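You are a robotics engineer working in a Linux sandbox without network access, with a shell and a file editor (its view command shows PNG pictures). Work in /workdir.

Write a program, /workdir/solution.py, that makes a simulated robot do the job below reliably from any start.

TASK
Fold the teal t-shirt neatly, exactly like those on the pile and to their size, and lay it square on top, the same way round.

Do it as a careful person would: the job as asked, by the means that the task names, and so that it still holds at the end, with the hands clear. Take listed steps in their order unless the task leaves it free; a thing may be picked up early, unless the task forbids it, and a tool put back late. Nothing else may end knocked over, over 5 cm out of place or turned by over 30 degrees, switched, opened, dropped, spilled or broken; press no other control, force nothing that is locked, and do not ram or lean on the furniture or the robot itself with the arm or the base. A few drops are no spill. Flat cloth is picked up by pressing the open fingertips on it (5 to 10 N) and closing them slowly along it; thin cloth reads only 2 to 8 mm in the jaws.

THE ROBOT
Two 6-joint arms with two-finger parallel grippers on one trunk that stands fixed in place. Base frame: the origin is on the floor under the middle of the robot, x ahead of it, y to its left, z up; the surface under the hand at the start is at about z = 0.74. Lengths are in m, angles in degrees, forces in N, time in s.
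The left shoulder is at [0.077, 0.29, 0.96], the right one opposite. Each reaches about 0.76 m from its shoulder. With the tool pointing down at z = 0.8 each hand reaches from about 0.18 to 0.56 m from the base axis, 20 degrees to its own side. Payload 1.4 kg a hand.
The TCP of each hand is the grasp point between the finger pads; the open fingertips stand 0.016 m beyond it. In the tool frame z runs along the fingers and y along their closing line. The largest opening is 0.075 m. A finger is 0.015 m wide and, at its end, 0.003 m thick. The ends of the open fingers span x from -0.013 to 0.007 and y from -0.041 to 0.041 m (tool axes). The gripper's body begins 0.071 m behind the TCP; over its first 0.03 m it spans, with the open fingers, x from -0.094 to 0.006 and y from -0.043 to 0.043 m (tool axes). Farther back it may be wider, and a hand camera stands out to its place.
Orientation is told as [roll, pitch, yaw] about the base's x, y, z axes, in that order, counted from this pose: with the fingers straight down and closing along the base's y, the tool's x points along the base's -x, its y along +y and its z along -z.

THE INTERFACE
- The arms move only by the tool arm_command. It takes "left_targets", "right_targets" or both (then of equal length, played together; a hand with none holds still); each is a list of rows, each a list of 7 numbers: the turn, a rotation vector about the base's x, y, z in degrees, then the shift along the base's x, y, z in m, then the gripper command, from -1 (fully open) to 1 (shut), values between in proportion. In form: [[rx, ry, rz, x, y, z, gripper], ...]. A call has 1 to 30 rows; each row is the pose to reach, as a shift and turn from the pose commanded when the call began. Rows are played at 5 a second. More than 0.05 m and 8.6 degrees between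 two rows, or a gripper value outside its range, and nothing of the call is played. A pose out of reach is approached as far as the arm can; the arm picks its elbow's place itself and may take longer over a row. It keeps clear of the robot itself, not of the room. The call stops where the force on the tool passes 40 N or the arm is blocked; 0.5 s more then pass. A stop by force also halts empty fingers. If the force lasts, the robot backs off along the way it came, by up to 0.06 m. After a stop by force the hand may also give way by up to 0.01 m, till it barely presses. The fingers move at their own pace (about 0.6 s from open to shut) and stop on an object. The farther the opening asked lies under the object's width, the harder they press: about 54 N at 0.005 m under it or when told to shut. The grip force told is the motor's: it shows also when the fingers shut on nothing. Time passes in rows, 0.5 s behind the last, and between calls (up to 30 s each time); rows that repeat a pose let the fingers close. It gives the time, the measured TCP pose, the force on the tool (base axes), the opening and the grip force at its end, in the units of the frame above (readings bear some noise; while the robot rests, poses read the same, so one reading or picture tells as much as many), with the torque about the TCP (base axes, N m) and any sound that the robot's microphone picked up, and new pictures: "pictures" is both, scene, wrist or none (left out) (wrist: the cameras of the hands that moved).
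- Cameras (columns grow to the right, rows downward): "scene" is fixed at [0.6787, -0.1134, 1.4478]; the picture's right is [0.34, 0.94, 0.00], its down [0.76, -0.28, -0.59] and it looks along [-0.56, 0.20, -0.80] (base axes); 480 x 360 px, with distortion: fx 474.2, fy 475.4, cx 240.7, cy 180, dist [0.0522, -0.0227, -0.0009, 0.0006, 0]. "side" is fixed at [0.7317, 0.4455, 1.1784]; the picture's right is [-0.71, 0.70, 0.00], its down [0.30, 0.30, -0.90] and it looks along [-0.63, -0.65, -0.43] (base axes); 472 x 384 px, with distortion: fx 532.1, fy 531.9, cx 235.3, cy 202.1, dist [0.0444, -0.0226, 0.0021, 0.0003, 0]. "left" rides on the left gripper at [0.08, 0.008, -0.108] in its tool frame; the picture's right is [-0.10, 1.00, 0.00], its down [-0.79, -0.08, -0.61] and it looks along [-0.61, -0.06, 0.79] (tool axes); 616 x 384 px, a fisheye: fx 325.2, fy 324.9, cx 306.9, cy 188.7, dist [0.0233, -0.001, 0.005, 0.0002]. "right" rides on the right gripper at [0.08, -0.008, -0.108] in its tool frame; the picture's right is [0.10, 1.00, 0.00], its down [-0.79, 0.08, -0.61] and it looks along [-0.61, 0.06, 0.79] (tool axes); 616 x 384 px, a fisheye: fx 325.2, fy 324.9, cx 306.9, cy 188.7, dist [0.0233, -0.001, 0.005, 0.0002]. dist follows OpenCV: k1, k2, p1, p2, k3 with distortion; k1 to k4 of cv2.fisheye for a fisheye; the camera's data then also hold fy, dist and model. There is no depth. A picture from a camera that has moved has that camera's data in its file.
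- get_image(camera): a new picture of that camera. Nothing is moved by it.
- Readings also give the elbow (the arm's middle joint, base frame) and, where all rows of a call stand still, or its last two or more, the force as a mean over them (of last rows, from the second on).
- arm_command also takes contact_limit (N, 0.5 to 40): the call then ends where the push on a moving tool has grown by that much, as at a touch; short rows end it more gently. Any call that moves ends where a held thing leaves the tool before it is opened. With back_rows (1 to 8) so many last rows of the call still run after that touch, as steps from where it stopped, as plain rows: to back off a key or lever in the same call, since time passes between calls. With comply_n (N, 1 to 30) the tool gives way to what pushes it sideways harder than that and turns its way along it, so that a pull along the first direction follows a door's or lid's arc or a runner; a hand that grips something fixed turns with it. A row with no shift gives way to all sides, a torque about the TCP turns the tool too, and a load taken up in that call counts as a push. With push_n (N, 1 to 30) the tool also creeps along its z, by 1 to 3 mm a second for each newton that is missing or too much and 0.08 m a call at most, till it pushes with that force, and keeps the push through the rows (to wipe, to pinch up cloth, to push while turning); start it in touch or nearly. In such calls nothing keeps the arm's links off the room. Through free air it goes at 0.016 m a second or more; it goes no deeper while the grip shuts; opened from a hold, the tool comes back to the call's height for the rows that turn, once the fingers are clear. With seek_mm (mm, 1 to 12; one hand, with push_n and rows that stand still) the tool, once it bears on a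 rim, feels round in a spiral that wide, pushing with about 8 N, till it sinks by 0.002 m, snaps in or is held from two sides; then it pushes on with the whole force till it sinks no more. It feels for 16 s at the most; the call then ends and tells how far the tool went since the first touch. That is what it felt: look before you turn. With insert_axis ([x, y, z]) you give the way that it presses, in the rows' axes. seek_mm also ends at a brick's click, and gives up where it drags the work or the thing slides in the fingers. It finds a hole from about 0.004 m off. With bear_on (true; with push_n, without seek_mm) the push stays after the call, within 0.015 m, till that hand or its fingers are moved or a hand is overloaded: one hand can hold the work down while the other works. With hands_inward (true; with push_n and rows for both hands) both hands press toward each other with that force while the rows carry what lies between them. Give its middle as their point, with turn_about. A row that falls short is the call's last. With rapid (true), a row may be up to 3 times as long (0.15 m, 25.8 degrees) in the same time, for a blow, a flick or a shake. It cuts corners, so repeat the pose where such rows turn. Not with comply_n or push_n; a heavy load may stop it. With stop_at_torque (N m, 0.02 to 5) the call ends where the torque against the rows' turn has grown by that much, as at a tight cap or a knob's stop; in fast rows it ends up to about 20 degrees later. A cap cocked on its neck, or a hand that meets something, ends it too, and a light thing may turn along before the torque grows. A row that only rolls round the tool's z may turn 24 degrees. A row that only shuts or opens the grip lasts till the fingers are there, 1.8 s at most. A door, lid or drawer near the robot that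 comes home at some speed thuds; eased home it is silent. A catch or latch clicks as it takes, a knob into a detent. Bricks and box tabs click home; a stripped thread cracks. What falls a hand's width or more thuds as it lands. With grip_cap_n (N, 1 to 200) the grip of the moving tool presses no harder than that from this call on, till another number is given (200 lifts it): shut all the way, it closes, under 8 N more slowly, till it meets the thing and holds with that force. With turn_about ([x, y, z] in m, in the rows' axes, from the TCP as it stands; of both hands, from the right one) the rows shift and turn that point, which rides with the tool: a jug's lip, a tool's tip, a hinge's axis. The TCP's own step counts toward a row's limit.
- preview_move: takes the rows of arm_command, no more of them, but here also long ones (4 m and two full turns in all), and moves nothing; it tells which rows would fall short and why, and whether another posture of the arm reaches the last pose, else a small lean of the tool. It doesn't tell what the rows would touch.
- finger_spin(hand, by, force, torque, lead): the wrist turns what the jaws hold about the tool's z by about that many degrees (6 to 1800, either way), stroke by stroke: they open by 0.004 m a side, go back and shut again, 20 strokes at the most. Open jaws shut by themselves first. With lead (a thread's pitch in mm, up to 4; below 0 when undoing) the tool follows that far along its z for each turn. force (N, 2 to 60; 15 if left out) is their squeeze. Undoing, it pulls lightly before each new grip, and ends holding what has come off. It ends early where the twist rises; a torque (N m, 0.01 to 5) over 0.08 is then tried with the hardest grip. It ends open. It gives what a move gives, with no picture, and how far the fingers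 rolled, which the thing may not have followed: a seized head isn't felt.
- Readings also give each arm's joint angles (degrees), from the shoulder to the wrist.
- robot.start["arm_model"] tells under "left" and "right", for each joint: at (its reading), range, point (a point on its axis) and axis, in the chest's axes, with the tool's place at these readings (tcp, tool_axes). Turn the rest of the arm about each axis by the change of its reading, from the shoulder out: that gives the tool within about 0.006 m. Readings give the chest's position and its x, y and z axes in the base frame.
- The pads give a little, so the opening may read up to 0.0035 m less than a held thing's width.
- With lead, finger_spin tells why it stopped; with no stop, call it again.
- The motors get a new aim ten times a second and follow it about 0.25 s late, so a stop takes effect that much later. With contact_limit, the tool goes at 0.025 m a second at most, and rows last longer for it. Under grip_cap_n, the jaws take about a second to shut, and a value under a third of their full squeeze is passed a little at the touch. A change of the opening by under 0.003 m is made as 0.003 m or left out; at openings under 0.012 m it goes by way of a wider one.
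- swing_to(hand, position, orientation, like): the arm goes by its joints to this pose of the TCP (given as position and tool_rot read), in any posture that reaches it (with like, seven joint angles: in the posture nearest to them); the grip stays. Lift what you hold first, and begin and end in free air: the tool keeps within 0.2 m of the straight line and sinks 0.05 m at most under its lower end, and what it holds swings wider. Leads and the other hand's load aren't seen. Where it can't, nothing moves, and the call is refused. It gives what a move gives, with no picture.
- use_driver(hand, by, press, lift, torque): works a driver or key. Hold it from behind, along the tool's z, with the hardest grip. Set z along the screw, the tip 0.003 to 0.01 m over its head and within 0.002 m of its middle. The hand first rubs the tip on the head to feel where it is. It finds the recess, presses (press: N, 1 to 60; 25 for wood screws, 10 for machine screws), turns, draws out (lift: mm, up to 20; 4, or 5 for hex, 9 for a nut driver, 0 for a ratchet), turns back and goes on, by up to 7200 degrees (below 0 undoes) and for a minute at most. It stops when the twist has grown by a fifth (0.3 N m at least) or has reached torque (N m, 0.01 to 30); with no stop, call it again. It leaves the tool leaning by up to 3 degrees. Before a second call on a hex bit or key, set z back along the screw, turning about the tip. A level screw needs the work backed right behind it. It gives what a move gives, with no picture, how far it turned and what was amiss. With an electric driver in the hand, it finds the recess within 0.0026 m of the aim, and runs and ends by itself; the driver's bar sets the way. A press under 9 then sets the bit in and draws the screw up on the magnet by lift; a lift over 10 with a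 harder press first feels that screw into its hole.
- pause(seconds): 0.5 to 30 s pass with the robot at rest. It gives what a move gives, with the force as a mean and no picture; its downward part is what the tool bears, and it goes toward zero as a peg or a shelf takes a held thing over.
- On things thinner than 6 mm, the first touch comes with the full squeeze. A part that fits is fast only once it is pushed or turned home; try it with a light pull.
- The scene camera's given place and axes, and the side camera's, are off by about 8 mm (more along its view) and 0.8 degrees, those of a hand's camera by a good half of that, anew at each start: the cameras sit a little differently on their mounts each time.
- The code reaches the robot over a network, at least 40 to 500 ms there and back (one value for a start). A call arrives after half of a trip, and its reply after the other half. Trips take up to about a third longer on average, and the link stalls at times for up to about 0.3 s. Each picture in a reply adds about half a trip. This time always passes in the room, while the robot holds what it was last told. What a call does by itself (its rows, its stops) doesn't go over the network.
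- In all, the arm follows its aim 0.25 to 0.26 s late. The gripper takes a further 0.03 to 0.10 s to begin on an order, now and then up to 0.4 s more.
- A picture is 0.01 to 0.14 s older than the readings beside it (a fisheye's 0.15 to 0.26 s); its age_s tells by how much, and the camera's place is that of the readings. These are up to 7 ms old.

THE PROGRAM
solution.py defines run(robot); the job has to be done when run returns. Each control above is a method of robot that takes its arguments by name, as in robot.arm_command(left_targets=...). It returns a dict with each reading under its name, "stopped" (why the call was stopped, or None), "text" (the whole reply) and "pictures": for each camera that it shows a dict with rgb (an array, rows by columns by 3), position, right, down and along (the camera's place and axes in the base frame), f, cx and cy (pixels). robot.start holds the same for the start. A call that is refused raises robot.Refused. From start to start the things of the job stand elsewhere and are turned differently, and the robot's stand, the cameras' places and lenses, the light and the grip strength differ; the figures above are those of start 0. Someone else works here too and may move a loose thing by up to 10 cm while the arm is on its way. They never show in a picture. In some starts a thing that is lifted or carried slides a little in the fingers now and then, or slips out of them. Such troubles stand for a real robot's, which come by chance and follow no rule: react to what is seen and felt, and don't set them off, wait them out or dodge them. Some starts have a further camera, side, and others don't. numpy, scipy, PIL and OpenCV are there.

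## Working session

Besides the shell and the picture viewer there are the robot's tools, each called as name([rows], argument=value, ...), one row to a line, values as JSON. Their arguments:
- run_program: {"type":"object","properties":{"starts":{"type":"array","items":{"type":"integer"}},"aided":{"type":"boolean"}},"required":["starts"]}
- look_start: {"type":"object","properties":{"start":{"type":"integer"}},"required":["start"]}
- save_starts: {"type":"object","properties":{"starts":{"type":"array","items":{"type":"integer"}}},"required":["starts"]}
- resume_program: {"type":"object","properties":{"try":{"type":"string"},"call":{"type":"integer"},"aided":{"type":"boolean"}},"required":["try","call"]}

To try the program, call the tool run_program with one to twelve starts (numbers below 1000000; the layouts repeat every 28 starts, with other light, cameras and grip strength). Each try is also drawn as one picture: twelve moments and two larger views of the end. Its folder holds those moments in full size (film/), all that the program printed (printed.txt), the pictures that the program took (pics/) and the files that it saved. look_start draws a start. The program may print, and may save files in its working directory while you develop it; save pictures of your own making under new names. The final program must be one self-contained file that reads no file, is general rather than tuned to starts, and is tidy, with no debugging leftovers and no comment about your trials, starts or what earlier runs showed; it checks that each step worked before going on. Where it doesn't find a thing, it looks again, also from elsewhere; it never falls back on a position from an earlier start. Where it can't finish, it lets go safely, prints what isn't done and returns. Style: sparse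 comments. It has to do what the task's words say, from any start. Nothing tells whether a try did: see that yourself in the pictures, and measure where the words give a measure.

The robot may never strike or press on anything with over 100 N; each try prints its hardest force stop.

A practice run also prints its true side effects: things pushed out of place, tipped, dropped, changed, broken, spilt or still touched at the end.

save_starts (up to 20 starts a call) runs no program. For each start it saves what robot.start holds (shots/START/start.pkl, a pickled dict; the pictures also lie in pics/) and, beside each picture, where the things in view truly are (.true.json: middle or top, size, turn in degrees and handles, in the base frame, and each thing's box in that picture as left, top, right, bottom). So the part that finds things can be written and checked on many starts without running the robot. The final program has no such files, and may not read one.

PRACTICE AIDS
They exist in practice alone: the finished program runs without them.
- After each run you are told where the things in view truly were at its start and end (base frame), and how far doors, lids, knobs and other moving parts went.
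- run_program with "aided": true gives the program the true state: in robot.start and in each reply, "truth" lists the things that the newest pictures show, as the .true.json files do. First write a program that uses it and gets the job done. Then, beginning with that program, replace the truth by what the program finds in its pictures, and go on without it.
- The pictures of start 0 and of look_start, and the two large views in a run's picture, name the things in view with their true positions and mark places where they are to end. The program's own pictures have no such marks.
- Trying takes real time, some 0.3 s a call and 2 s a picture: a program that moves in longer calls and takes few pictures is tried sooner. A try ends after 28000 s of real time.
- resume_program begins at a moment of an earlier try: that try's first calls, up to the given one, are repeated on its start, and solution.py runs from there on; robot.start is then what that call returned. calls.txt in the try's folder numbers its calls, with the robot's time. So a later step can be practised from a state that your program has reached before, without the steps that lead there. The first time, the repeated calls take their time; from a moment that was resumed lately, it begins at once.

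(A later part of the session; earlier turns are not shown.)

run_program(starts=[0,13,17,19], aided=true)

```text
start 0: the program ran to its end; ended at 48 s after 23 calls; force stops 0; side effects: none; picture: runs/009_start0/film.png
truly, at the start (base frame, m): teal t-shirt middle [0.448, 0.027, 0.742], its own corners (two of the hem, then the upper outer ends) [[0.228, -0.154, 0.742], [0.206, 0.178, 0.742], [0.545, 0.287, 0.743], [0.58, -0.217, 0.743]], the middle of its top edge [0.65, 0.041, 0.742], 100% lying open; folded teal t-shirt middle [0.368, -0.428, 0.792], turned -64.0 degrees; folded teal t-shirt middle [0.378, -0.43, 0.771], turned -63.0 degrees; folded teal t-shirt middle [0.37, -0.428, 0.75], turned -66.0 degrees
truly, at the end (base frame, m): teal t-shirt middle [0.452, 0.021, 0.748], its own corners (two of the hem, then the upper outer ends) [[0.255, -0.111, 0.748], [0.277, 0.174, 0.744], [0.552, -0.012, 0.762], [0.522, 0.018, 0.776]], the middle of its top edge [0.647, 0.04, 0.742], 54% lying open; folded teal t-shirt middle [0.368, -0.428, 0.792], turned -64.0 degrees; folded teal t-shirt middle [0.378, -0.43, 0.771], turned -63.0 degrees; folded teal t-shirt middle [0.37, -0.428, 0.75], turned -66.0 degrees

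start 13: the program ran to its end; ended at 45 s after 23 calls; force stops 0; side effects: none; picture: runs/009_start13/film.png
truly, at the start (base frame, m): teal t-shirt middle [0.474, 0.005, 0.742], its own corners (two of the hem, then the upper outer ends) [[0.231, -0.144, 0.742], [0.255, 0.188, 0.742], [0.607, 0.249, 0.743], [0.57, -0.255, 0.743]], the middle of its top edge [0.676, -0.009, 0.742], 100% lying open; folded teal t-shirt middle [0.479, -0.452, 0.792], turned -64.0 degrees; folded teal t-shirt middle [0.489, -0.453, 0.771], turned -63.0 degrees; folded teal t-shirt middle [0.481, -0.451, 0.75], turned -65.0 degrees
truly, at the end (base frame, m): teal t-shirt middle [0.467, 0.001, 0.747], its own corners (two of the hem, then the upper outer ends) [[0.271, -0.092, 0.745], [0.3, 0.16, 0.758], [0.514, 0.172, 0.742], [0.523, -0.214, 0.742]], the middle of its top edge [0.67, -0.001, 0.742], 70% lying open; folded teal t-shirt middle [0.479, -0.452, 0.792], turned -64.0 degrees; folded teal t-shirt middle [0.489, -0.453, 0.771], turned -63.0 degrees; folded teal t-shirt middle [0.481, -0.451, 0.75], turned -65.0 degrees

start 17: the program ran to its end; ended at 49 s after 23 calls; force stops 0; side effects: none; picture: runs/009_start17/film.png
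truly, at the start (base frame, m): teal t-shirt middle [0.448, 0.002, 0.742], its own corners (two of the hem, then the upper outer ends) [[0.203, -0.143, 0.742], [0.232, 0.189, 0.742], [0.585, 0.243, 0.743], [0.54, -0.259, 0.743]], the middle of its top edge [0.65, -0.016, 0.742], 100% lying open; folded teal t-shirt middle [0.407, -0.444, 0.792], turned -76.0 degrees; folded teal t-shirt middle [0.419, -0.44, 0.771], turned -75.0 degrees; folded teal t-shirt middle [0.412, -0.434, 0.75], turned -77.0 degrees
truly, at the end (base frame, m): teal t-shirt middle [0.449, -0.006, 0.749], its own corners (two of the hem, then the upper outer ends) [[0.215, -0.062, 0.748], [0.232, 0.061, 0.747], [0.52, 0.03, 0.749], [0.559, 0.032, 0.765]], the middle of its top edge [0.648, -0.024, 0.742], 49% lying open; folded teal t-shirt middle [0.407, -0.444, 0.792], turned -76.0 degrees; folded teal t-shirt middle [0.419, -0.44, 0.771], turned -75.0 degrees; folded teal t-shirt middle [0.412, -0.434, 0.75], turned -77.0 degrees

start 19: the program ran to its end; ended at 51 s after 23 calls; force stops 0; side effects: none; picture: runs/009_start19/film.png
truly, at the start (base frame, m): teal t-shirt middle [0.486, -0.007, 0.742], its own corners (two of the hem, then the upper outer ends) [[0.239, -0.149, 0.742], [0.273, 0.182, 0.742], [0.626, 0.233, 0.743], [0.575, -0.27, 0.743]], the middle of its top edge [0.688, -0.027, 0.742], 100% lying open; folded teal t-shirt middle [0.295, -0.397, 0.792], turned -90.0 degrees; folded teal t-shirt middle [0.308, -0.398, 0.771], turned -89.0 degrees; folded teal t-shirt middle [0.3, -0.395, 0.75], turned -91.0 degrees
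truly, at the end (base frame, m): teal t-shirt middle [0.487, 0.01, 0.747], its own corners (two of the hem, then the upper outer ends) [[0.287, -0.139, 0.742], [0.271, 0.038, 0.76], [0.59, 0.212, 0.742], [0.624, -0.035, 0.75]], the middle of its top edge [0.681, -0.034, 0.742], 67% lying open; folded teal t-shirt middle [0.295, -0.397, 0.792], turned -90.0 degrees; folded teal t-shirt middle [0.308, -0.398, 0.771], turned -89.0 degrees; folded teal t-shirt middle [0.3, -0.395, 0.75], turned -91.0 degrees
```

```bash
cd /workdir/dev; cat core.py
```

```text
"""Fold the teal t-shirt like those on the pile and lay it on top of them."""
import cv2
import numpy as np
from scipy.optimize import least_squares
from scipy.spatial.transform import Rotation

HANDS = ("left", "right")
SIDE = {"left": 1, "right": -1}
UP = np.array([0.0, 0.0, 1.0])
TOOL_DOWN = np.diag([-1.0, 1.0, -1.0])
TABLE = 0.74
CLOTH = TABLE + 0.002
TIP = 0.016
FULL_OPENING = 0.075
JOINTS = [0, 1, 3, 4, 5, 6]
JOINT_STIFFNESS = np.array([80.0, 80.0, 80.0, 10.0, 10.0, 10.0])

# The shirt's left half: u runs from the hem to the collar, v to the left.
HALF_PATTERN = np.array([[0, .1665], [.260, .165], [.245, .2045], [.332, .2585], [.342, .253],
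                         [.397, .153], [.429, .074], [.443, .052], [.431, .033], [.427, 0]])
PATTERN = np.vstack([HALF_PATTERN, HALF_PATTERN[-2::-1] * [1, -1]])


class Unfinished(Exception):
    pass


# ---------------------------------------------------------------- geometry

def turn(vector):
    return Rotation.from_rotvec(vector).as_matrix()


def turn_vector(matrix):
    return Rotation.from_matrix(matrix).as_rotvec()


def orientation(roll, pitch, yaw):
    return Rotation.from_euler("xyz", [roll, pitch, yaw], degrees=True).as_matrix() @ TOOL_DOWN


def wrap(angle):
    return (angle + np.pi) % (2 * np.pi) - np.pi


def nearest_edge(points, polygon):
    """Signed distance to a clockwise polygon (outside positive) and the outward normal there."""
    step = np.roll(polygon, -1, 0) - polygon
    rel = points[:, None] - polygon
    along = np.clip((rel * step).sum(2) / (step * step).sum(1), 0, 1)
    off = rel - along[..., None] * step
    k = np.linalg.norm(off, axis=2).argmin(1)
    off, step = off[np.arange(len(points)), k], step[k]
    normal = np.c_[-step[:, 1], step[:, 0]] / np.linalg.norm(step, axis=1)[:, None]
    return np.linalg.norm(off, axis=1) * np.sign((off * normal).sum(1)), normal


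class Frame:
    """A place and heading on the table."""

    def __init__(self, x, y, angle):
        self.origin, self.angle = np.array([x, y, 0.0]), angle
        self.axes = turn(angle * UP)

    def at(self, u, v, z=TABLE):
        return self.origin + self.axes @ [u, v, z]

    def world(self, local):
        return np.asarray(local) @ self.axes[:2, :2].T + self.origin[:2]

    def local(self, points):
        return (np.asarray(points)[..., :2] - self.origin[:2]) @ self.axes[:2, :2]

    def moved(self, u, v, angle=0.0):
        return Frame(*self.at(u, v)[:2], self.angle + angle)

    def tool(self, yaw=0.0, lean=0.0, roll=0.0):
        """Tool orientation in degrees: lean is about the closing line, roll about the finger's width."""
        return self.axes @ orientation(roll, -lean, yaw)

    def gap(self, other, points):
        return np.linalg.norm(self.world(points) - other.world(points), axis=1).max()


# ---------------------------------------------------------------- arms

class Arm:
    """Kinematics of one arm, as its motors read and as it truly stands."""

    # Joint offsets, shift of the base, turn and shift of the camera on its mount.
    SPREAD = np.array([.012, .02, .02, .05, .04, .05] + [.015] * 3 + [.008] * 3 + [.004] * 3)

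    def __init__(self, start, hand):
        model, chest = start["arm_model"][hand], np.array(start["chest position"])
        self.hand = hand
        self.home = np.radians(model["at"])[JOINTS]
        self.range = np.radians(model["range"])[JOINTS]
        self.points = np.array(model["point"])[JOINTS] + chest
        self.axes = np.array(model["axis"], float)[JOINTS]
        self.axes /= np.linalg.norm(self.axes, axis=1)[:, None]
        self.tcp = np.array(model["tcp"]) + chest
        self.tool = Rotation.from_matrix(np.array(model["tool_axes"]).T).as_matrix()
        self.errors = np.zeros(15)
        picture = start["pictures"][hand]
        position, axes = self.forward(self.joints(start))[:2]
        self.mount = axes.T @ (picture["position"] - position), axes.T @ picture_axes(picture)

    def joints(self, reply):
        return np.radians(reply[self.hand + "_joint angles"])[JOINTS]

    def forward(self, q):
        """TCP, tool axes and Jacobian for joint angles."""
        axes, shift, points, directions = np.eye(3), np.zeros(3), [], []
        for point, axis, step in zip(self.points, self.axes, turn(self.axes * (q - self.home)[:, None])):
            points.append(axes @ point + shift)
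            directions.append(axes @ axis)
            shift, axes = shift + axes @ (point - step @ point), axes @ step
        tcp = axes @ self.tcp + shift
        return tcp, axes @ self.tool, np.vstack([np.cross(directions, tcp - points).T, np.transpose(directions)])

    def true_pose(self, q, errors=None):
        errors = self.errors if errors is None else errors
        position, axes, _ = self.forward(q + errors[:6])
        return position + errors[6:9], axes

    def true_mount(self, errors):
        return self.mount[0] + errors[12:15], turn(errors[9:12]) @ self.mount[1]

    def camera(self, q, errors=None):
        errors = self.errors if errors is None else errors
        position, axes = self.true_pose(q, errors)
        shift, tilt = self.true_mount(errors)
        return position + axes @ shift, axes @ tilt

    def solve(self, position, axes, q=None):
        """Joint readings at which the tool truly has this pose, and by how much it falls short."""
        if q is None:
            out = position - self.points[0]
            q = np.array([np.arctan2(out[1], out[0]) * self.axes[0, 2], 0.4, 1.7, 0.7, np.pi / 2, 0])
        weight = np.array([1, 1, 1, .2, .2, .2])
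        for _ in range(40):
            here, facing, jacobian = self.forward(q + self.errors[:6])
            miss = weight * np.r_[position - here - self.errors[6:9], turn_vector(axes @ facing.T)]
            if np.linalg.norm(miss) < 2e-4:
                break
            jacobian = jacobian * weight[:, None]
            step = np.linalg.solve(jacobian.T @ jacobian + 1e-4 * np.eye(6), jacobian.T @ miss)
            q = np.clip(q + step * min(1, 0.4 / np.abs(step).max()), *self.range.T)
        return q, np.linalg.norm(miss)

    def reaches(self, position, axes, elbow=22):
        q, miss = self.solve(position, axes)
        room = np.minimum(q - self.range[:, 0], self.range[:, 1] - q).min()
        return miss < 1e-3 and room > 0.04 and q[2] > np.radians(elbow)


# ---------------------------------------------------------------- pictures

def picture_axes(picture):
    return Rotation.from_matrix(np.array([picture[k] for k in ("right", "down", "along")]).T).as_matrix()


class View:
    """A hand camera's picture with the camera's true pose."""

    def __init__(self, reply, arm):
        picture = reply["pictures"][arm.hand]
        self.arm, self.q, self.rgb = arm, arm.joints(reply), picture["rgb"]
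        self.focal = np.array([picture["f"], picture["fy"]])
        self.centre = np.array([picture["cx"], picture["cy"]])
        self.lens = np.r_[np.asarray(picture["dist"])[::-1], 1]
        self.position, self.axes = arm.camera(self.q)
        r, g, b = np.moveaxis(cv2.GaussianBlur(self.rgb.astype(np.float32), (0, 0), 0.8), 2, 0)
        self.teal = (g - r > 0.16 * (g + r) + 3) & (g > 0.85 * b)
        self.wood = (r - b > 0.07 * (r + b)) & (r > g) & (r > 75)
        self.rim = self.rays(self.rim_pixels())

    def rays(self, pixels):
        m = (pixels - self.centre) / self.focal
        radius = np.linalg.norm(m, axis=1) + 1e-12
        angle = radius
        for _ in range(6):
            angle = radius / np.polyval(self.lens, angle ** 2)
        return np.c_[m * (np.sin(angle) / radius)[:, None], np.cos(angle)]

    def pixels(self, local):
        radius = np.linalg.norm(local[..., :2], axis=-1) + 1e-12
        angle = np.arctan2(radius, local[..., 2])
        return local[..., :2] * (angle * np.polyval(self.lens, angle ** 2) / radius)[..., None] * self.focal + self.centre

    def sample(self, image, points):
        """An image's values at a grid of points in the room; 0 out of sight."""
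        pixels = self.pixels((points - self.position) @ self.axes).astype(np.float32)
        return cv2.remap(image.astype(np.float32), pixels[..., 0], pixels[..., 1], cv2.INTER_LINEAR)

    def rim_at(self, z):
        """Where the rays along the cloth's rim meet a level, and how far off that is."""
        rays = self.rim @ self.axes.T
        rays = rays[rays[:, 2] < -0.2]
        reach = (z - self.position[2]) / rays[:, 2]
        return self.position + rays * reach[:, None], reach

    def rim_pixels(self):
        """Sub-pixel points where teal cloth borders on the wooden table."""
        mask = cv2.morphologyEx(self.teal.astype(np.uint8), cv2.MORPH_OPEN, np.ones((3, 3), np.uint8))
        contours = [c[:, 0] for c in cv2.findContours(mask, cv2.RETR_EXTERNAL, cv2.CHAIN_APPROX_NONE)[0] if len(c) > 60]
        if not contours:
            return np.zeros((0, 2))
        points = np.vstack(contours)[::3]
        soft = cv2.GaussianBlur(mask.astype(np.float32), (0, 0), 2.0)
        outward = -np.stack([cv2.Sobel(soft, cv2.CV_32F, *d)[points[:, 1], points[:, 0]] for d in ((1, 0), (0, 1))], 1)
        outward /= np.linalg.norm(outward, axis=1)[:, None] + 1e-9
        steps = np.arange(-3, 6.01, 0.5)
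        lines = (points[:, None] + steps[:, None] * outward[:, None]).astype(np.float32)

        def across(image):
            return cv2.remap(image.astype(np.float32), lines[..., 0], lines[..., 1], cv2.INTER_LINEAR)

        good = (across(self.wood)[:, -4:].min(1) > 0.5) & (across(self.teal)[:, 0] > 0.5)
        red = across(cv2.GaussianBlur(self.rgb[..., 0].astype(np.float32), (0, 0), 0.6))
        low, high = red[:, :3].mean(1, keepdims=True), red[:, -4:].mean(1, keepdims=True)
        edge = steps[-1] + 0.25 - 0.5 * np.clip((red - low) / np.maximum(high - low, 10), 0, 1).sum(1)
        return (points + edge[:, None] * outward)[good]

    def fingertips(self):
        """Pairs of an open fingertip's place in the tool frame and the ray on which it is seen."""
        light = cv2.GaussianBlur(self.rgb.max(2).astype(np.float32), (0, 0), 0.7)
        found = []
        for y in (-0.040, 0.040):
            tip = np.array([0.0045, y, TIP])
            column, row = self.pixels((tip - self.arm.mount[0]) @ self.arm.mount[1]).astype(int) - 40
            window = light[row:row + 90, column:column + 80]
            dark, behind = np.percentile(window, 5), np.percentile(window[:10], 30)
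            labels = cv2.connectedComponents((window < (dark + behind) / 2).astype(np.uint8))[1]
            rows, columns = np.nonzero(labels == np.bincount(labels[-1][labels[-1] > 0], minlength=2).argmax())
            if behind > 2 * dark and len(rows) and rows.min() > 3:
                pixel = [columns[rows <= rows.min() + 2].mean() + column, rows.min() + row - 0.5]
                found.append((tip, self.rays(np.array([pixel]))[0]))
        return found


def table_grid(step, z):
    x, y = np.meshgrid(np.arange(0.0, 1.0, step), np.arange(-0.85, 0.7, step), indexing="ij")
    return np.dstack([x, y, np.full_like(x, z)])


def find_shape(views, polygon, angles, z=CLOTH):
    """The frame in which a polygon best covers teal with bare table round it, and a score up to 1."""
    step, size = 0.006, 57
    grid = table_grid(step, z)
    teal, wood = (sum(v.sample(getattr(v, kind), grid) for v in views) for kind in ("teal", "wood"))
    evidence = np.pad((teal - wood) / np.maximum(teal + wood, 1), size).astype(np.float32)
    middle = (polygon.min(0) + polygon.max(0)) / 2
    best = (-np.inf, None)
    for angle in angles:
        corners = Frame(0, 0, angle).world(polygon - middle) / step + size
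        inside = cv2.fillPoly(np.zeros((2 * size + 1,) * 2, np.uint8), [np.int32(corners[:, ::-1].round())], 1)
        kernel = 2.0 * inside - cv2.dilate(inside, cv2.getStructuringElement(cv2.MORPH_ELLIPSE, (11, 11)))
        scores = cv2.matchTemplate(evidence, kernel.astype(np.float32), cv2.TM_CCORR) / np.abs(kernel).sum()
        i, j = np.unravel_index(scores.argmax(), scores.shape)
        if scores[i, j] > best[0]:
            best = (scores[i, j], Frame(*grid[i, j, :2], angle).moved(*-middle))
    return best[1], best[0]


def fit_shape(views, outline, frame, sizes=(), slack=(), z=CLOTH):
    """Fits a frame and the sizes of outline(*sizes) to the rims in view; also gives the rim in that frame."""
    points, reach = (np.concatenate(part) for part in zip(*(v.rim_at(z) for v in views)))
    near = np.abs(nearest_edge(frame.local(points), outline(*sizes))[0]) < 0.05
    points, noise = points[near], 0.001 + 0.004 * reach[near]
    if len(points) < 40:
        return None

    def misses(x):
        off = nearest_edge(Frame(*x[:3]).local(points), outline(*x[3:]))[0]
        return np.r_[off / noise, (x[3:] - sizes) / slack]

    x = np.r_[frame.origin[:2], frame.angle, sizes]
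    for scale in (5, 1.5):
        x = least_squares(misses, x, loss="cauchy", f_scale=scale, x_scale=0.01, max_nfev=25).x
    return Frame(*x[:3]), x[3:], Frame(*x[:3]).local(points)


# ---------------------------------------------------------------- calibration on the flat shirt

def camera_over_shirt(view, shirt):
    """The camera's pose in the shirt's frame from the outline alone, with its weight; None if too little fits."""
    position, axes = shirt.axes.T @ (view.position - shirt.origin), shirt.axes.T @ view.axes
    prior, drift = np.diag([1 / .06 ** 2] * 3 + [1 / .04 ** 2] * 3), np.zeros(6)
    for scale in np.r_[np.geomspace(0.04, 0.003, 14), [0.003] * 4]:
        rays = view.rim @ axes.T
        rays = rays[rays[:, 2] < -0.15]
        if len(rays) < 50:
            return None
        reach = (CLOTH - position[2]) / rays[:, 2]
        off, normal = nearest_edge((position + rays * reach[:, None])[:, :2], PATTERN)
        slope = np.c_[normal, -(normal * rays[:, :2]).sum(1) / rays[:, 2]]
        gain = 1 / (reach * np.linalg.norm(slope, axis=1))
        jacobian = np.c_[np.cross(rays, slope) * reach[:, None], slope] * gain[:, None]
        off = off * gain
        weight = 1 / (1 + (off / scale) ** 2) ** 2 / scale ** 2
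        information = jacobian.T @ (jacobian * weight[:, None])
        step = -np.linalg.solve(information + prior, jacobian.T @ (off * weight) + prior @ drift)
        position, axes, drift = position + step[3:], turn(step[:3]) @ axes, drift + step
    if (np.abs(off) < 0.004).sum() < max(50, 0.35 * len(off)):
        return None
    spread = np.linalg.inv(information + 0.01 * prior) + np.diag([.003 ** 2] * 3 + [.001 ** 2] * 3)
    return position, axes, np.linalg.cholesky(np.linalg.inv(spread)).T


def calibrate(arms, sightings, shirts):
    """Fits both arms' errors to sightings (view, number of the shirt's place, camera pose); gives the places."""
    tips = [(view.arm.hand, *pair) for view, _, _ in sightings for pair in view.fingertips()]

    def misses(x):
        errors = dict(zip(HANDS, x[:30].reshape(2, 15)))
        frames = [Frame(*place) for place in x[30:].reshape(-1, 3)]
        parts = []
        for view, k, (position, axes, weight) in sightings:
            here, facing = view.arm.camera(view.q, errors[view.arm.hand])
            back = frames[k].axes.T
            parts.append(weight @ np.r_[turn_vector(back @ facing @ axes.T), back @ (here - frames[k].origin) - position])
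        mounts = {hand: arms[hand].true_mount(errors[hand]) for hand in HANDS}
        for hand, tip, ray in tips:
            parts.append(np.cross(mounts[hand][1] @ ray, tip - mounts[hand][0]) / 0.001)
        return np.concatenate(parts + [errors[hand] / Arm.SPREAD for hand in HANDS])

    x = np.r_[arms["left"].errors, arms["right"].errors, np.ravel([[*s.origin[:2], s.angle] for s in shirts])]
    fit = least_squares(misses, x, loss="soft_l1", f_scale=2.0, x_scale=0.01, max_nfev=15)
    for hand, errors in zip(HANDS, fit.x[:30].reshape(2, 15)):
        arms[hand].errors = errors
    worst = np.linalg.norm(fit.fun[:6 * len(sightings)].reshape(-1, 6), axis=1)
    return [Frame(*place) for place in fit.x[30:].reshape(-1, 3)], worst
```

```bash
cd /workdir/dev; cat motion.py survey.py devlog.py e4.py; ls /workdir/runs; ls /workdir/runs/009_start17
```

```text
# ---------------------------------------------------------------- motion

class Aim:
    """Where the middle between the fingertips is to be, with the opening and the downward press."""

    def __init__(self, tip, axes, opening=FULL_OPENING, press=0.0):
        self.tip, self.axes, self.opening, self.press = np.asarray(tip, float), axes, opening, press

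    @property
    def tcp(self):
        return self.tip - TIP * self.axes[:, 2]

    def but(self, shift=0.0, **changes):
        aim = Aim(**{**vars(self), **changes})
        aim.tip = aim.tip + shift
        return aim

    def toward(self, other, t):
        axes = turn(t * turn_vector(other.axes @ self.axes.T)) @ self.axes
        return Aim(self.tip + t * (other.tip - self.tip), axes,
                   self.opening + t * (other.opening - self.opening), self.press + t * (other.press - self.press))


class Robot:
    """Moves the hands to true poses and keeps track of what they were last told."""

    def __init__(self, robot):
        self.robot, self.reply = robot, robot.start
        self.arms = {hand: Arm(robot.start, hand) for hand in HANDS}
        self.told, self.aims = {}, {}
        self.trim = {hand: np.zeros(3) for hand in HANDS}
        for hand in HANDS:
            self.forget(hand)

    def where(self, hand):
        arm = self.arms[hand]
        position, axes = arm.true_pose(arm.joints(self.reply))
        return Aim(position + TIP * axes[:, 2], axes, self.opening(hand))

    def opening(self, hand):
        return self.reply[hand + "_gripper_width"]

    def forget(self, hand):
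        """Takes the hand's reading for its command, where that has become unknown."""
        arm = self.arms[hand]
        self.told[hand] = arm.joints(self.reply)
        self.aims[hand] = self.where(hand).but(opening=self.aims[hand].opening if hand in self.aims else self.opening(hand))

    def recalibrated(self):
        for hand, arm in self.arms.items():
            position, axes = arm.true_pose(self.told[hand])
            self.aims[hand] = self.aims[hand].but(tip=position + TIP * axes[:, 2], axes=axes)

    def joints_for(self, hand, aim, near):
        arm = self.arms[hand]
        q, miss = arm.solve(aim.tcp + self.trim[hand], aim.axes, near)
        if miss > 0.01:
            raise Unfinished(f"the {hand} hand cannot reach {aim.tip.round(2)}")
        return q - aim.press * arm.forward(q)[2][2] / JOINT_STIFFNESS

    def steps(self, legs, pace):
        """Cuts legs, each {hand: aim} with an optional least number of rows, into joint angles and openings."""
        hands = [hand for hand in HANDS if any(hand in leg for leg in legs)]
        aims, rows = dict(self.aims), {hand: [] for hand in hands}
        for leg in legs:
            goals = {hand: leg.get(hand, aims[hand]) for hand in hands}
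            count = leg.get("rows", 1)
            for hand, goal in goals.items():
                count = max(count, np.linalg.norm(goal.tcp - aims[hand].tcp) / pace,
                            np.linalg.norm(turn_vector(goal.axes @ aims[hand].axes.T)) / np.radians(7.5)
                            + abs(goal.press - aims[hand].press) / 3.5)
            count = int(np.ceil(count))
            for hand, goal in goals.items():
                for i in range(1, count + 1):
                    aim = aims[hand].toward(goal, i / count)
                    near = rows[hand][-1][0] if rows[hand] else self.told[hand]
                    rows[hand].append((self.joints_for(hand, aim, near), aim))
            aims.update(goals)
        return rows

    def targets(self, rows):
        targets = {}
        for hand, path in rows.items():
            origin, axes, _ = self.arms[hand].forward(self.told[hand])
            targets[hand + "_targets"] = lines = []
            for q, aim in path:
                position, facing, _ = self.arms[hand].forward(q)
                grip = np.clip(1 - 2 * aim.opening / FULL_OPENING, -1, 1)
                lines.append([*np.degrees(turn_vector(facing @ axes.T)).tolist(), *(position - origin).tolist(), float(grip)])
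        return targets

    def move(self, *legs, pace=0.04, look=False):
        """Plays the legs; False if the robot stopped or fell short on the way."""
        rows = self.steps(legs, pace)
        total = len(next(iter(rows.values())))
        size = int(np.ceil(total / np.ceil(total / 30)))
        for first in range(0, total, size):
            part = {hand: path[first:first + size] for hand, path in rows.items()}
            pictures = {"pictures": "wrist"} if look and first + size >= total else {}
            self.reply = self.robot.arm_command(**self.targets(part), **pictures)
            short = [hand for hand in part if f"{hand} hand out of reach" in self.reply["text"]]
            for hand, path in part.items():
                self.told[hand], self.aims[hand] = path[-1]
                if self.reply["stopped"] or hand in short:
                    self.forget(hand)
            if self.reply["stopped"] or short:
                return False
        return True

    def look(self, *legs, pace=0.04):
        """Moves, comes to rest and gives the views of the hands that moved."""
        if not self.move(*legs, {"rows": 2}, pace=pace, look=True):
            return []
        return [View(self.reply, self.arms[hand]) for hand in HANDS if hand in self.reply["pictures"]]


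# ---------------------------------------------------------------- looking

def facing(hand, x, y, z, target, lean=0.0, twist=0.0):
    """A pose on the hand's own side from which its camera faces a point."""
    tip = np.array([x, SIDE[hand] * y, z])
    heading = np.arctan2(*(target[:2] - tip[:2])[::-1]) + SIDE[hand] * np.radians(twist)
    out = tip - [0.06, SIDE[hand] * 0.3, z]
    return Aim(tip, turn(np.radians(lean) * np.cross(out, UP) / np.linalg.norm(out)) @ turn(heading * UP) @ TOOL_DOWN)


SURVEY = [(0.27, 0.14, 0.98, 0, 0), (0.30, 0.11, 0.86, 0, 10), (0.40, 0.27, 0.90, 0, 0), (0.55, 0.24, 0.90, 25, 0), (0.27, 0.20, 0.90, 18, -15)]


def survey(robot):
    """Finds the flat shirt and calibrates both arms on its outline."""
    views = [View(robot.reply, arm) for arm in robot.arms.values()]
    shirt, score = find_shape(views, PATTERN, np.radians(np.arange(-180, 180, 6)))
    sightings = []
    for x, y, z, lean, twist in SURVEY:
        views += robot.look({hand: facing(hand, x, y, z, shirt.at(0.2, 0), lean, twist) for hand in HANDS})
    sightings = [(v, 0, camera_over_shirt(v, shirt)) for v in views]
    (shirt,), worst = calibrate(robot.arms, [s for s in sightings if s[2]], [shirt])
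    robot.recalibrated()
    robot.robot.say('calib', len(views), worst.round(1))
    return shirt


import time as _time, pickle as _pickle
class Logged:
    def __init__(s,robot):
        s.r=robot;s.start=robot.start;s.Refused=robot.Refused;s.log=[('start',{},robot.start)];s.f=open('trace.txt','w');s.n=0
    def say(s,*a): print(*a,file=s.f,flush=True)
    def __getattr__(s,name):
        def call(**kw):
            t=_time.time();r=getattr(s.r,name)(**kw);s.n+=1;s.log.append((name,kw,r))
            line='#%d %s t=%s wall %.0f %s'%(s.n,name,r.get('t'),_time.time()-t,r.get('stopped') or '')
            for h in HANDS:
                if h+'_targets' in kw and name=='arm_command':
                    line+=' | %s n%d %s F%s w%.1f g%.0f'%(h[0],len(kw[h+'_targets']),np.round(r[h+'_position'],3).tolist(),np.round(r[h+'_contact_force']).astype(int).tolist(),r[h+'_gripper_width']*1e3,r[h+'_grip_force'])
            for l in r['text'].split('\n'):
                k=l.split(':')[0]
                if not any(k.endswith(x) for x in ('position','tool_rot','force','torque','width','angles','elbow','axes','z of')) and k!='t': line+='\n      ! '+l[:250]
            s.say(line);return r
        return call
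    def truth(s):
        for _,_,r in s.log[::-1]:
            for t in r.get('truth') or []:
                if t['name']=='teal t-shirt': return t
    def save(s): _pickle.dump(s.log,open('log.pkl','wb'))
def layout(robot):
    c=[t for t in robot.start['truth'] if t['name']=='teal t-shirt'][0]['centre'][:2]
    L=[[0.448,0.027],[0.503,0.077],[0.555,0.153],[0.432,0.071],[0.507,0.106],[0.485,0.113],[0.513,-0.094],[0.464,0.094],[0.537,0.097],[0.464,0.131],[0.484,0.074],[0.457,0.138],[0.48,-0.055],[0.474,0.005],[0.477,-0.042],[0.476,0.078],[0.574,0.123],[0.448,0.002],[0.487,0.001],[0.486,-0.007],[0.458,0.11],[0.516,0.046],[0.519,0.052],[0.537,0.06],[0.49,0.125],[0.423,-0.094],[0.44,0.122],[0.494,-0.035]]
    return int(np.linalg.norm(np.array(L)-c,axis=1).argmin())

def topview(views,frame,name,z=CLOTH,lines=()):
    u,v=np.meshgrid(np.arange(0.50,-0.06,-0.001),np.arange(0.28,-0.28,-0.001),indexing='ij')
    P=np.dstack([frame.world(np.dstack([u,v])),np.full_like(u,z)]);ims=[]
    for w in views:
        im=w.sample(w.rgb,P).astype(np.uint8)[:,:,::-1].copy()
        for l in lines: cv2.polylines(im,[np.int32(np.c_[280-np.array(l)[:,1]*1000,500-np.array(l)[:,0]*1000])],True,(0,0,255),1)
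        ims.append(im)
    cv2.imwrite(name+'.png',np.hstack(ims))
def tr(raw,frame,tag=''):
    t=raw.truth()
    if t: raw.say('TRUTH',tag,{k:((frame.local(np.array(v))*1000).round().astype(int).tolist() if k in('own_corners','neck') else v) for k,v in t.items() if k not in('name','corners','box')})
def run(raw):
    raw=Logged(raw);np.set_printoptions(suppress=True,linewidth=200,precision=4)
    try: experiment(raw)
    except Exception:
        import traceback;raw.say(traceback.format_exc());print(traceback.format_exc()[-300:])
    finally: raw.save()

def other(h): return 'right' if h=='left' else 'left'
def ok(arm,p,R): return arm.reaches(Aim(p,R).tcp,R)
def least_lean(arm,frame,points,yaw=0,roll=0):
    for lean in range(0,46,3):
        if all(ok(arm,p,frame.tool(yaw,lean,roll)) for p in points): return lean
    return 45
def stretch(arm,p,R):
    out=(p-arm.points[0])*[1,1,0];ax=np.cross(out,UP)/np.linalg.norm(out)
    for a in range(0,60,3):
        if ok(arm,p,turn(np.radians(a)*ax)@R): break
    return turn(np.radians(a)*ax)@R
def pinch(robot,grips,force=6,rows=4):
    op={h:Aim(p+o*w/2,R,w) for h,(p,o,w,R) in grips.items()}
    shut={h:Aim(p+o*0.002,R,0,force) for h,(p,o,w,R) in grips.items()}
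    robot.move({h:a.but(UP*0.04) for h,a in op.items()},{**{h:a.but(UP*0.006) for h,a in op.items()},'rows':2},{**{h:a.but(press=force) for h,a in op.items()},'rows':2},{'rows':1},{**shut,'rows':rows},{'rows':2},look=True)
    return {h:a.but(press=0) for h,a in shut.items()}
def fold_one(robot,shirt,h,u,ve,P,roll=0):
    s=SIDE[h];d=P['d'];vf=P['vf'];v=ve-d;out=s*shirt.axes[:,1];arm=robot.arms[h];r=v-vf
    lean=least_lean(arm,shirt,[shirt.at(u,s*v),shirt.at(u,s*(vf-r/2))])
    R=shirt.tool(0,lean);p=shirt.at(u,s*v,TABLE+0.001+0.005*np.sin(np.radians(lean)))
    robot.move({h:Aim(p+UP*0.08,R,d+0.008)})
    pinch(robot,{h:(p,out,d+0.008,R)})
    R1=stretch(arm,shirt.at(u,s*(vf-r-0.04),TABLE+0.03),turn(np.radians(s*roll)*shirt.axes[:,0])@R)
    robot.robot.say('lean',lean,np.degrees(turn_vector(R1@R.T)))
    legs=[]
    for t in np.linspace(0,1,11)[1:]:
        phi=t*np.pi
        legs.append({h:Aim(shirt.at(u,s*(vf+r*np.cos(phi)),TABLE+0.002+P['h']*r*np.sin(phi)+0.012*min(1,t*4)),turn(t*turn_vector(R1@R.T))@R,0)})
    robot.move(*legs[:5]);robot.robot.get_image(camera=other(h))
    robot.move(*legs[5:]);robot.robot.get_image(camera=other(h))
    a=legs[-1][h]
    robot.move({h:a.but(-out*0.018,opening=0.04),'rows':2},{h:a.but(-out*0.035+UP*0.012,opening=0.04)},{h:a.but(-out*0.02+UP*0.08,opening=0.04)})
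def overview(robot,shirt):
    return robot.look({h:facing(h,0.29,0.17,0.97,shirt.at(0.2,0)) for h in HANDS})
def experiment(raw):
    P=dict(d=0.036,vf=0.088,h=0.8)
    spots={0:[(0.315,0.248),(0.275,0.223)],13:[(0.21,0.166),(0.14,0.166)],17:[(0.27,0.22),(0.33,0.257)],19:[(0.04,0.166),(0.36,0.22)]}[layout(raw)]
    robot=Robot(raw);shirt=survey(robot)
    if layout(raw)==17:P['h']=0.5
    box=[[0,.0945],[.44,.0945],[.44,-.0945],[0,-.0945]]
    views=[]
    for h,(u,ve) in zip(HANDS,spots):
        robot.move({other(h):facing(other(h),0.33,0.27,0.93,shirt.at(0.2,0))})
        fold_one(robot,shirt,h,u,ve,P)
        views+=overview(robot,shirt);tr(raw,shirt)
    topview(views,shirt,'top',lines=[box])
002_start1
004_start0
005_start1
006_start0
006_start13
006_start21
007_start13
007_start19
007_start21
007_start22
008_start13
008_start14
008_start19
008_start22
009_start0
009_start13
009_start17
009_start19
calls.txt
film
film.png
log.pkl
pics
printed.txt
solution.py
top.png
trace.txt
```

View /workdir/runs/009_start17/top.png

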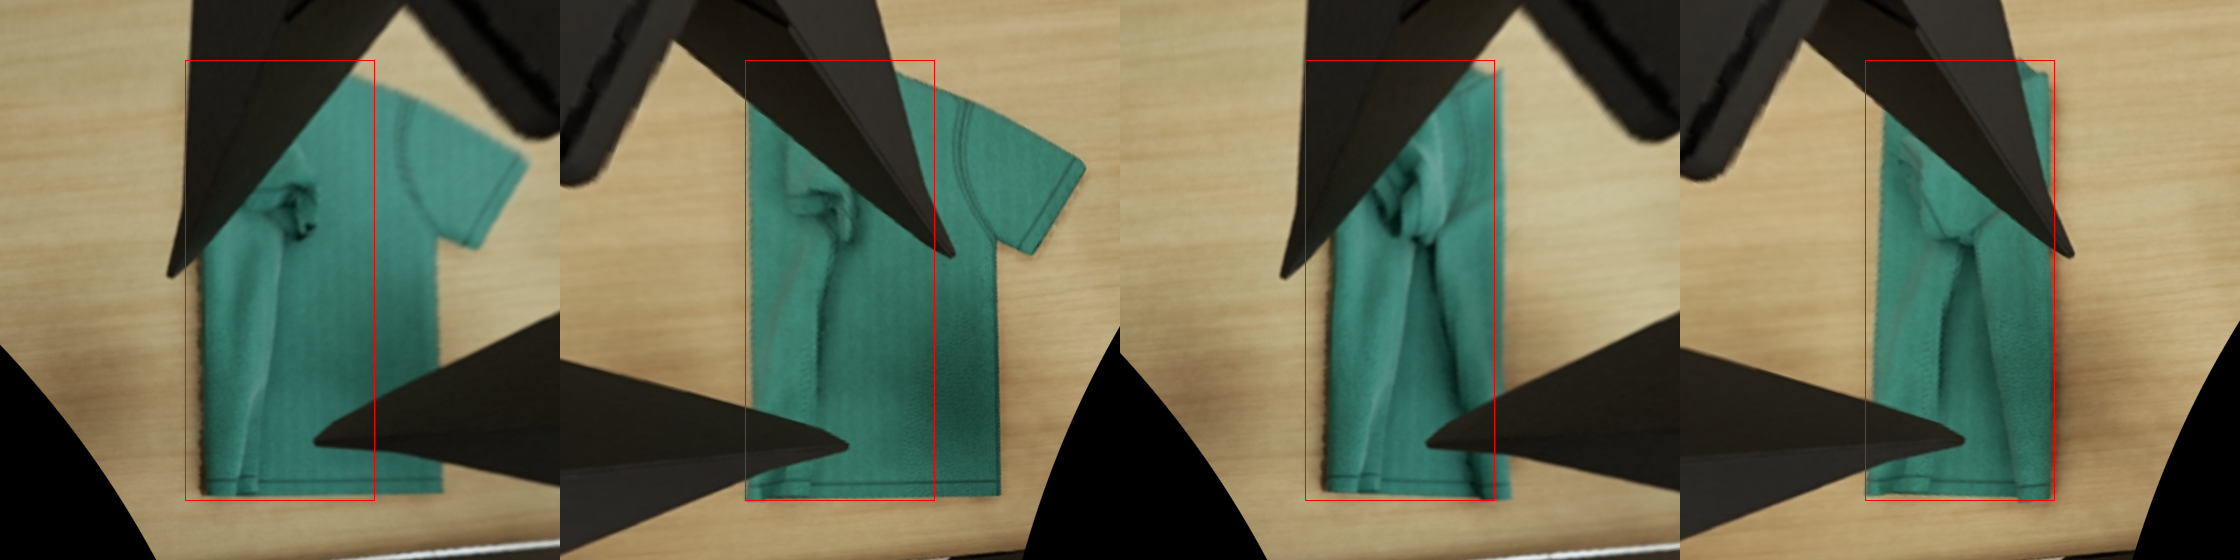

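View /workdir/runs/009_start17/film.png

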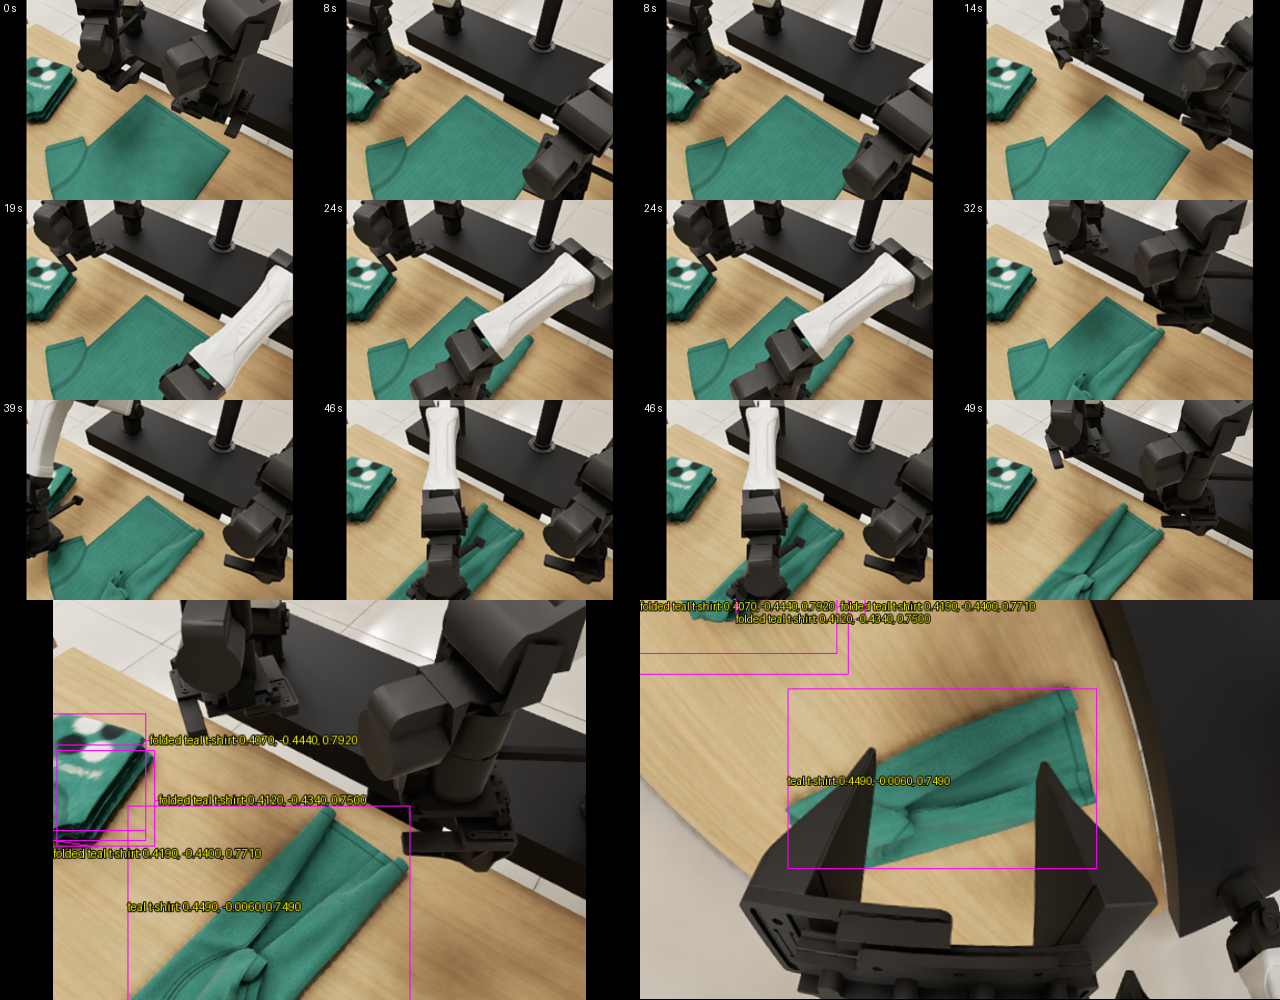

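```bash
cd /workdir/runs; cat 009_start17/trace.txt | cut -c1-260; ls 009_start17/pics
```

```text
#1 arm_command t=2.6 wall 3  | l n9 [0.271, 0.141, 0.994] F[1, -2, 1] w75.0 g0 | r n9 [0.27, -0.141, 0.992] F[0, 1, 0] w75.0 g0
#2 arm_command t=4.8 wall 2  | l n6 [0.301, 0.108, 0.88] F[0, 1, 2] w75.0 g0 | r n6 [0.299, -0.108, 0.878] F[0, 0, 1] w75.0 g0
#3 arm_command t=7.9 wall 3  | l n10 [0.398, 0.268, 0.916] F[-3, 0, -1] w75.0 g0 | r n10 [0.396, -0.271, 0.912] F[-1, 0, -1] w75.0 g0
#4 arm_command t=10.5 wall 2  | l n8 [0.542, 0.239, 0.922] F[0, 0, 0] w75.0 g0 | r n8 [0.539, -0.24, 0.918] F[-4, -1, 0] w75.0 g0
#5 arm_command t=13.5 wall 2  | l n10 [0.269, 0.202, 0.916] F[3, 0, 0] w75.0 g0 | r n10 [0.269, -0.202, 0.916] F[2, 0, 1] w75.0 g0
calib 12 [1.8 2.1 1.4 1.6 1.9 1.8 4.6 4.8 6.3 8.8 2.6 2.6]
#6 arm_command t=16.5 wall 1  | r n3 [0.334, -0.267, 0.947] F[-1, 1, -1] w75.0 g0
#7 arm_command t=19.0 wall 1  | l n9 [0.504, 0.18, 0.844] F[-8, 2, -1] w44.1 g0
#8 arm_command t=22.4 wall 12  | l n13 [0.502, 0.189, 0.758] F[-4, 2, 5] w2.9 g57
lean 3 [-5.7974 -6.884  -0.    ]
#9 arm_command t=24.5 wall 9  | l n6 [0.496, 0.083, 0.83] F[-8, 4, 0] w2.9 g57
#10 get_image t=None wall 2 
      ! taken
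#11 arm_command t=26.7 wall 8  | l n5 [0.488, -0.011, 0.782] F[-4, 4, 1] w2.9 g57
#12 get_image t=None wall 2 
      ! taken
#13 arm_command t=28.8 wall 8  | l n5 [0.477, -0.032, 0.845] F[-2, 1, -2] w39.7 g0
#14 arm_command t=31.6 wall 4  | l n10 [0.3, 0.16, 0.99] F[2, -3, 1] w74.9 g0 | r n10 [0.294, -0.169, 0.992] F[0, -2, -1] w75.0 g0
TRUTH  {'centre': [0.446, -0.026, 0.746], 'top_z': 0.773, 'own_corners': [[11, -160], [15, 41], [302, 44], [353, -241]], 'lies_open': 0.74, 'neck': [439, 11]}
#15 arm_command t=33.2 wall 1  | l n3 [0.341, 0.264, 0.949] F[4, -2, 1] w74.9 g0
#16 arm_command t=35.8 wall 1  | r n9 [0.518, -0.224, 0.844] F[-6, 0, -1] w44.1 g0
#17 arm_command t=39.2 wall 9  | r n13 [0.516, -0.235, 0.758] F[-2, -1, 6] w1.5 g57
lean 15 [ 11.0376 -14.2187  -0.    ]
#18 arm_command t=41.5 wall 10  | r n7 [0.531, -0.096, 0.842] F[-6, -3, 0] w1.5 g57
#19 get_image t=None wall 2 
      ! taken
#20 arm_command t=43.8 wall 9  | r n6 [0.543, 0.038, 0.781] F[5, 2, 0] w1.5 g57
#21 get_image t=None wall 2 
      ! taken
#22 arm_command t=45.9 wall 7  | r n5 [0.536, 0.058, 0.836] F[6, 5, 0] w39.5 g0
#23 arm_command t=49.1 wall 4  | l n12 [0.299, 0.168, 0.99] F[-1, 1, -2] w74.9 g0 | r n12 [0.297, -0.162, 0.987] F[3, 2, 1] w74.7 g0
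TRUTH  {'centre': [0.449, -0.006, 0.749], 'top_z': 0.78, 'own_corners': [[12, -82], [18, 42], [308, 35], [346, 41]], 'lies_open': 0.49, 'neck': [440, -8]}
000_left.json
000_left.png
000_right.json
000_right.png
000_scene.json
000_scene.png
000_side.json
000_side.png
001_left.json
001_left.png
001_right.json
001_right.png
002_left.json
002_left.png
002_right.json
002_right.png
003_left.json
003_left.png
003_right.json
003_right.png
005_left.json
005_left.png
005_right.json
005_right.png
006_left.json
006_left.png
006_right.json
006_right.png
011_left.json
011_left.png
014_right.json
014_right.png
016_right.json
016_right.png
018_left.json
018_left.png
018_right.json
018_right.png
022_right.json
022_right.png
025_left.json
025_left.png
027_left.json
027_left.png
030_left.json
030_left.png
030_right.json
030_right.png
```

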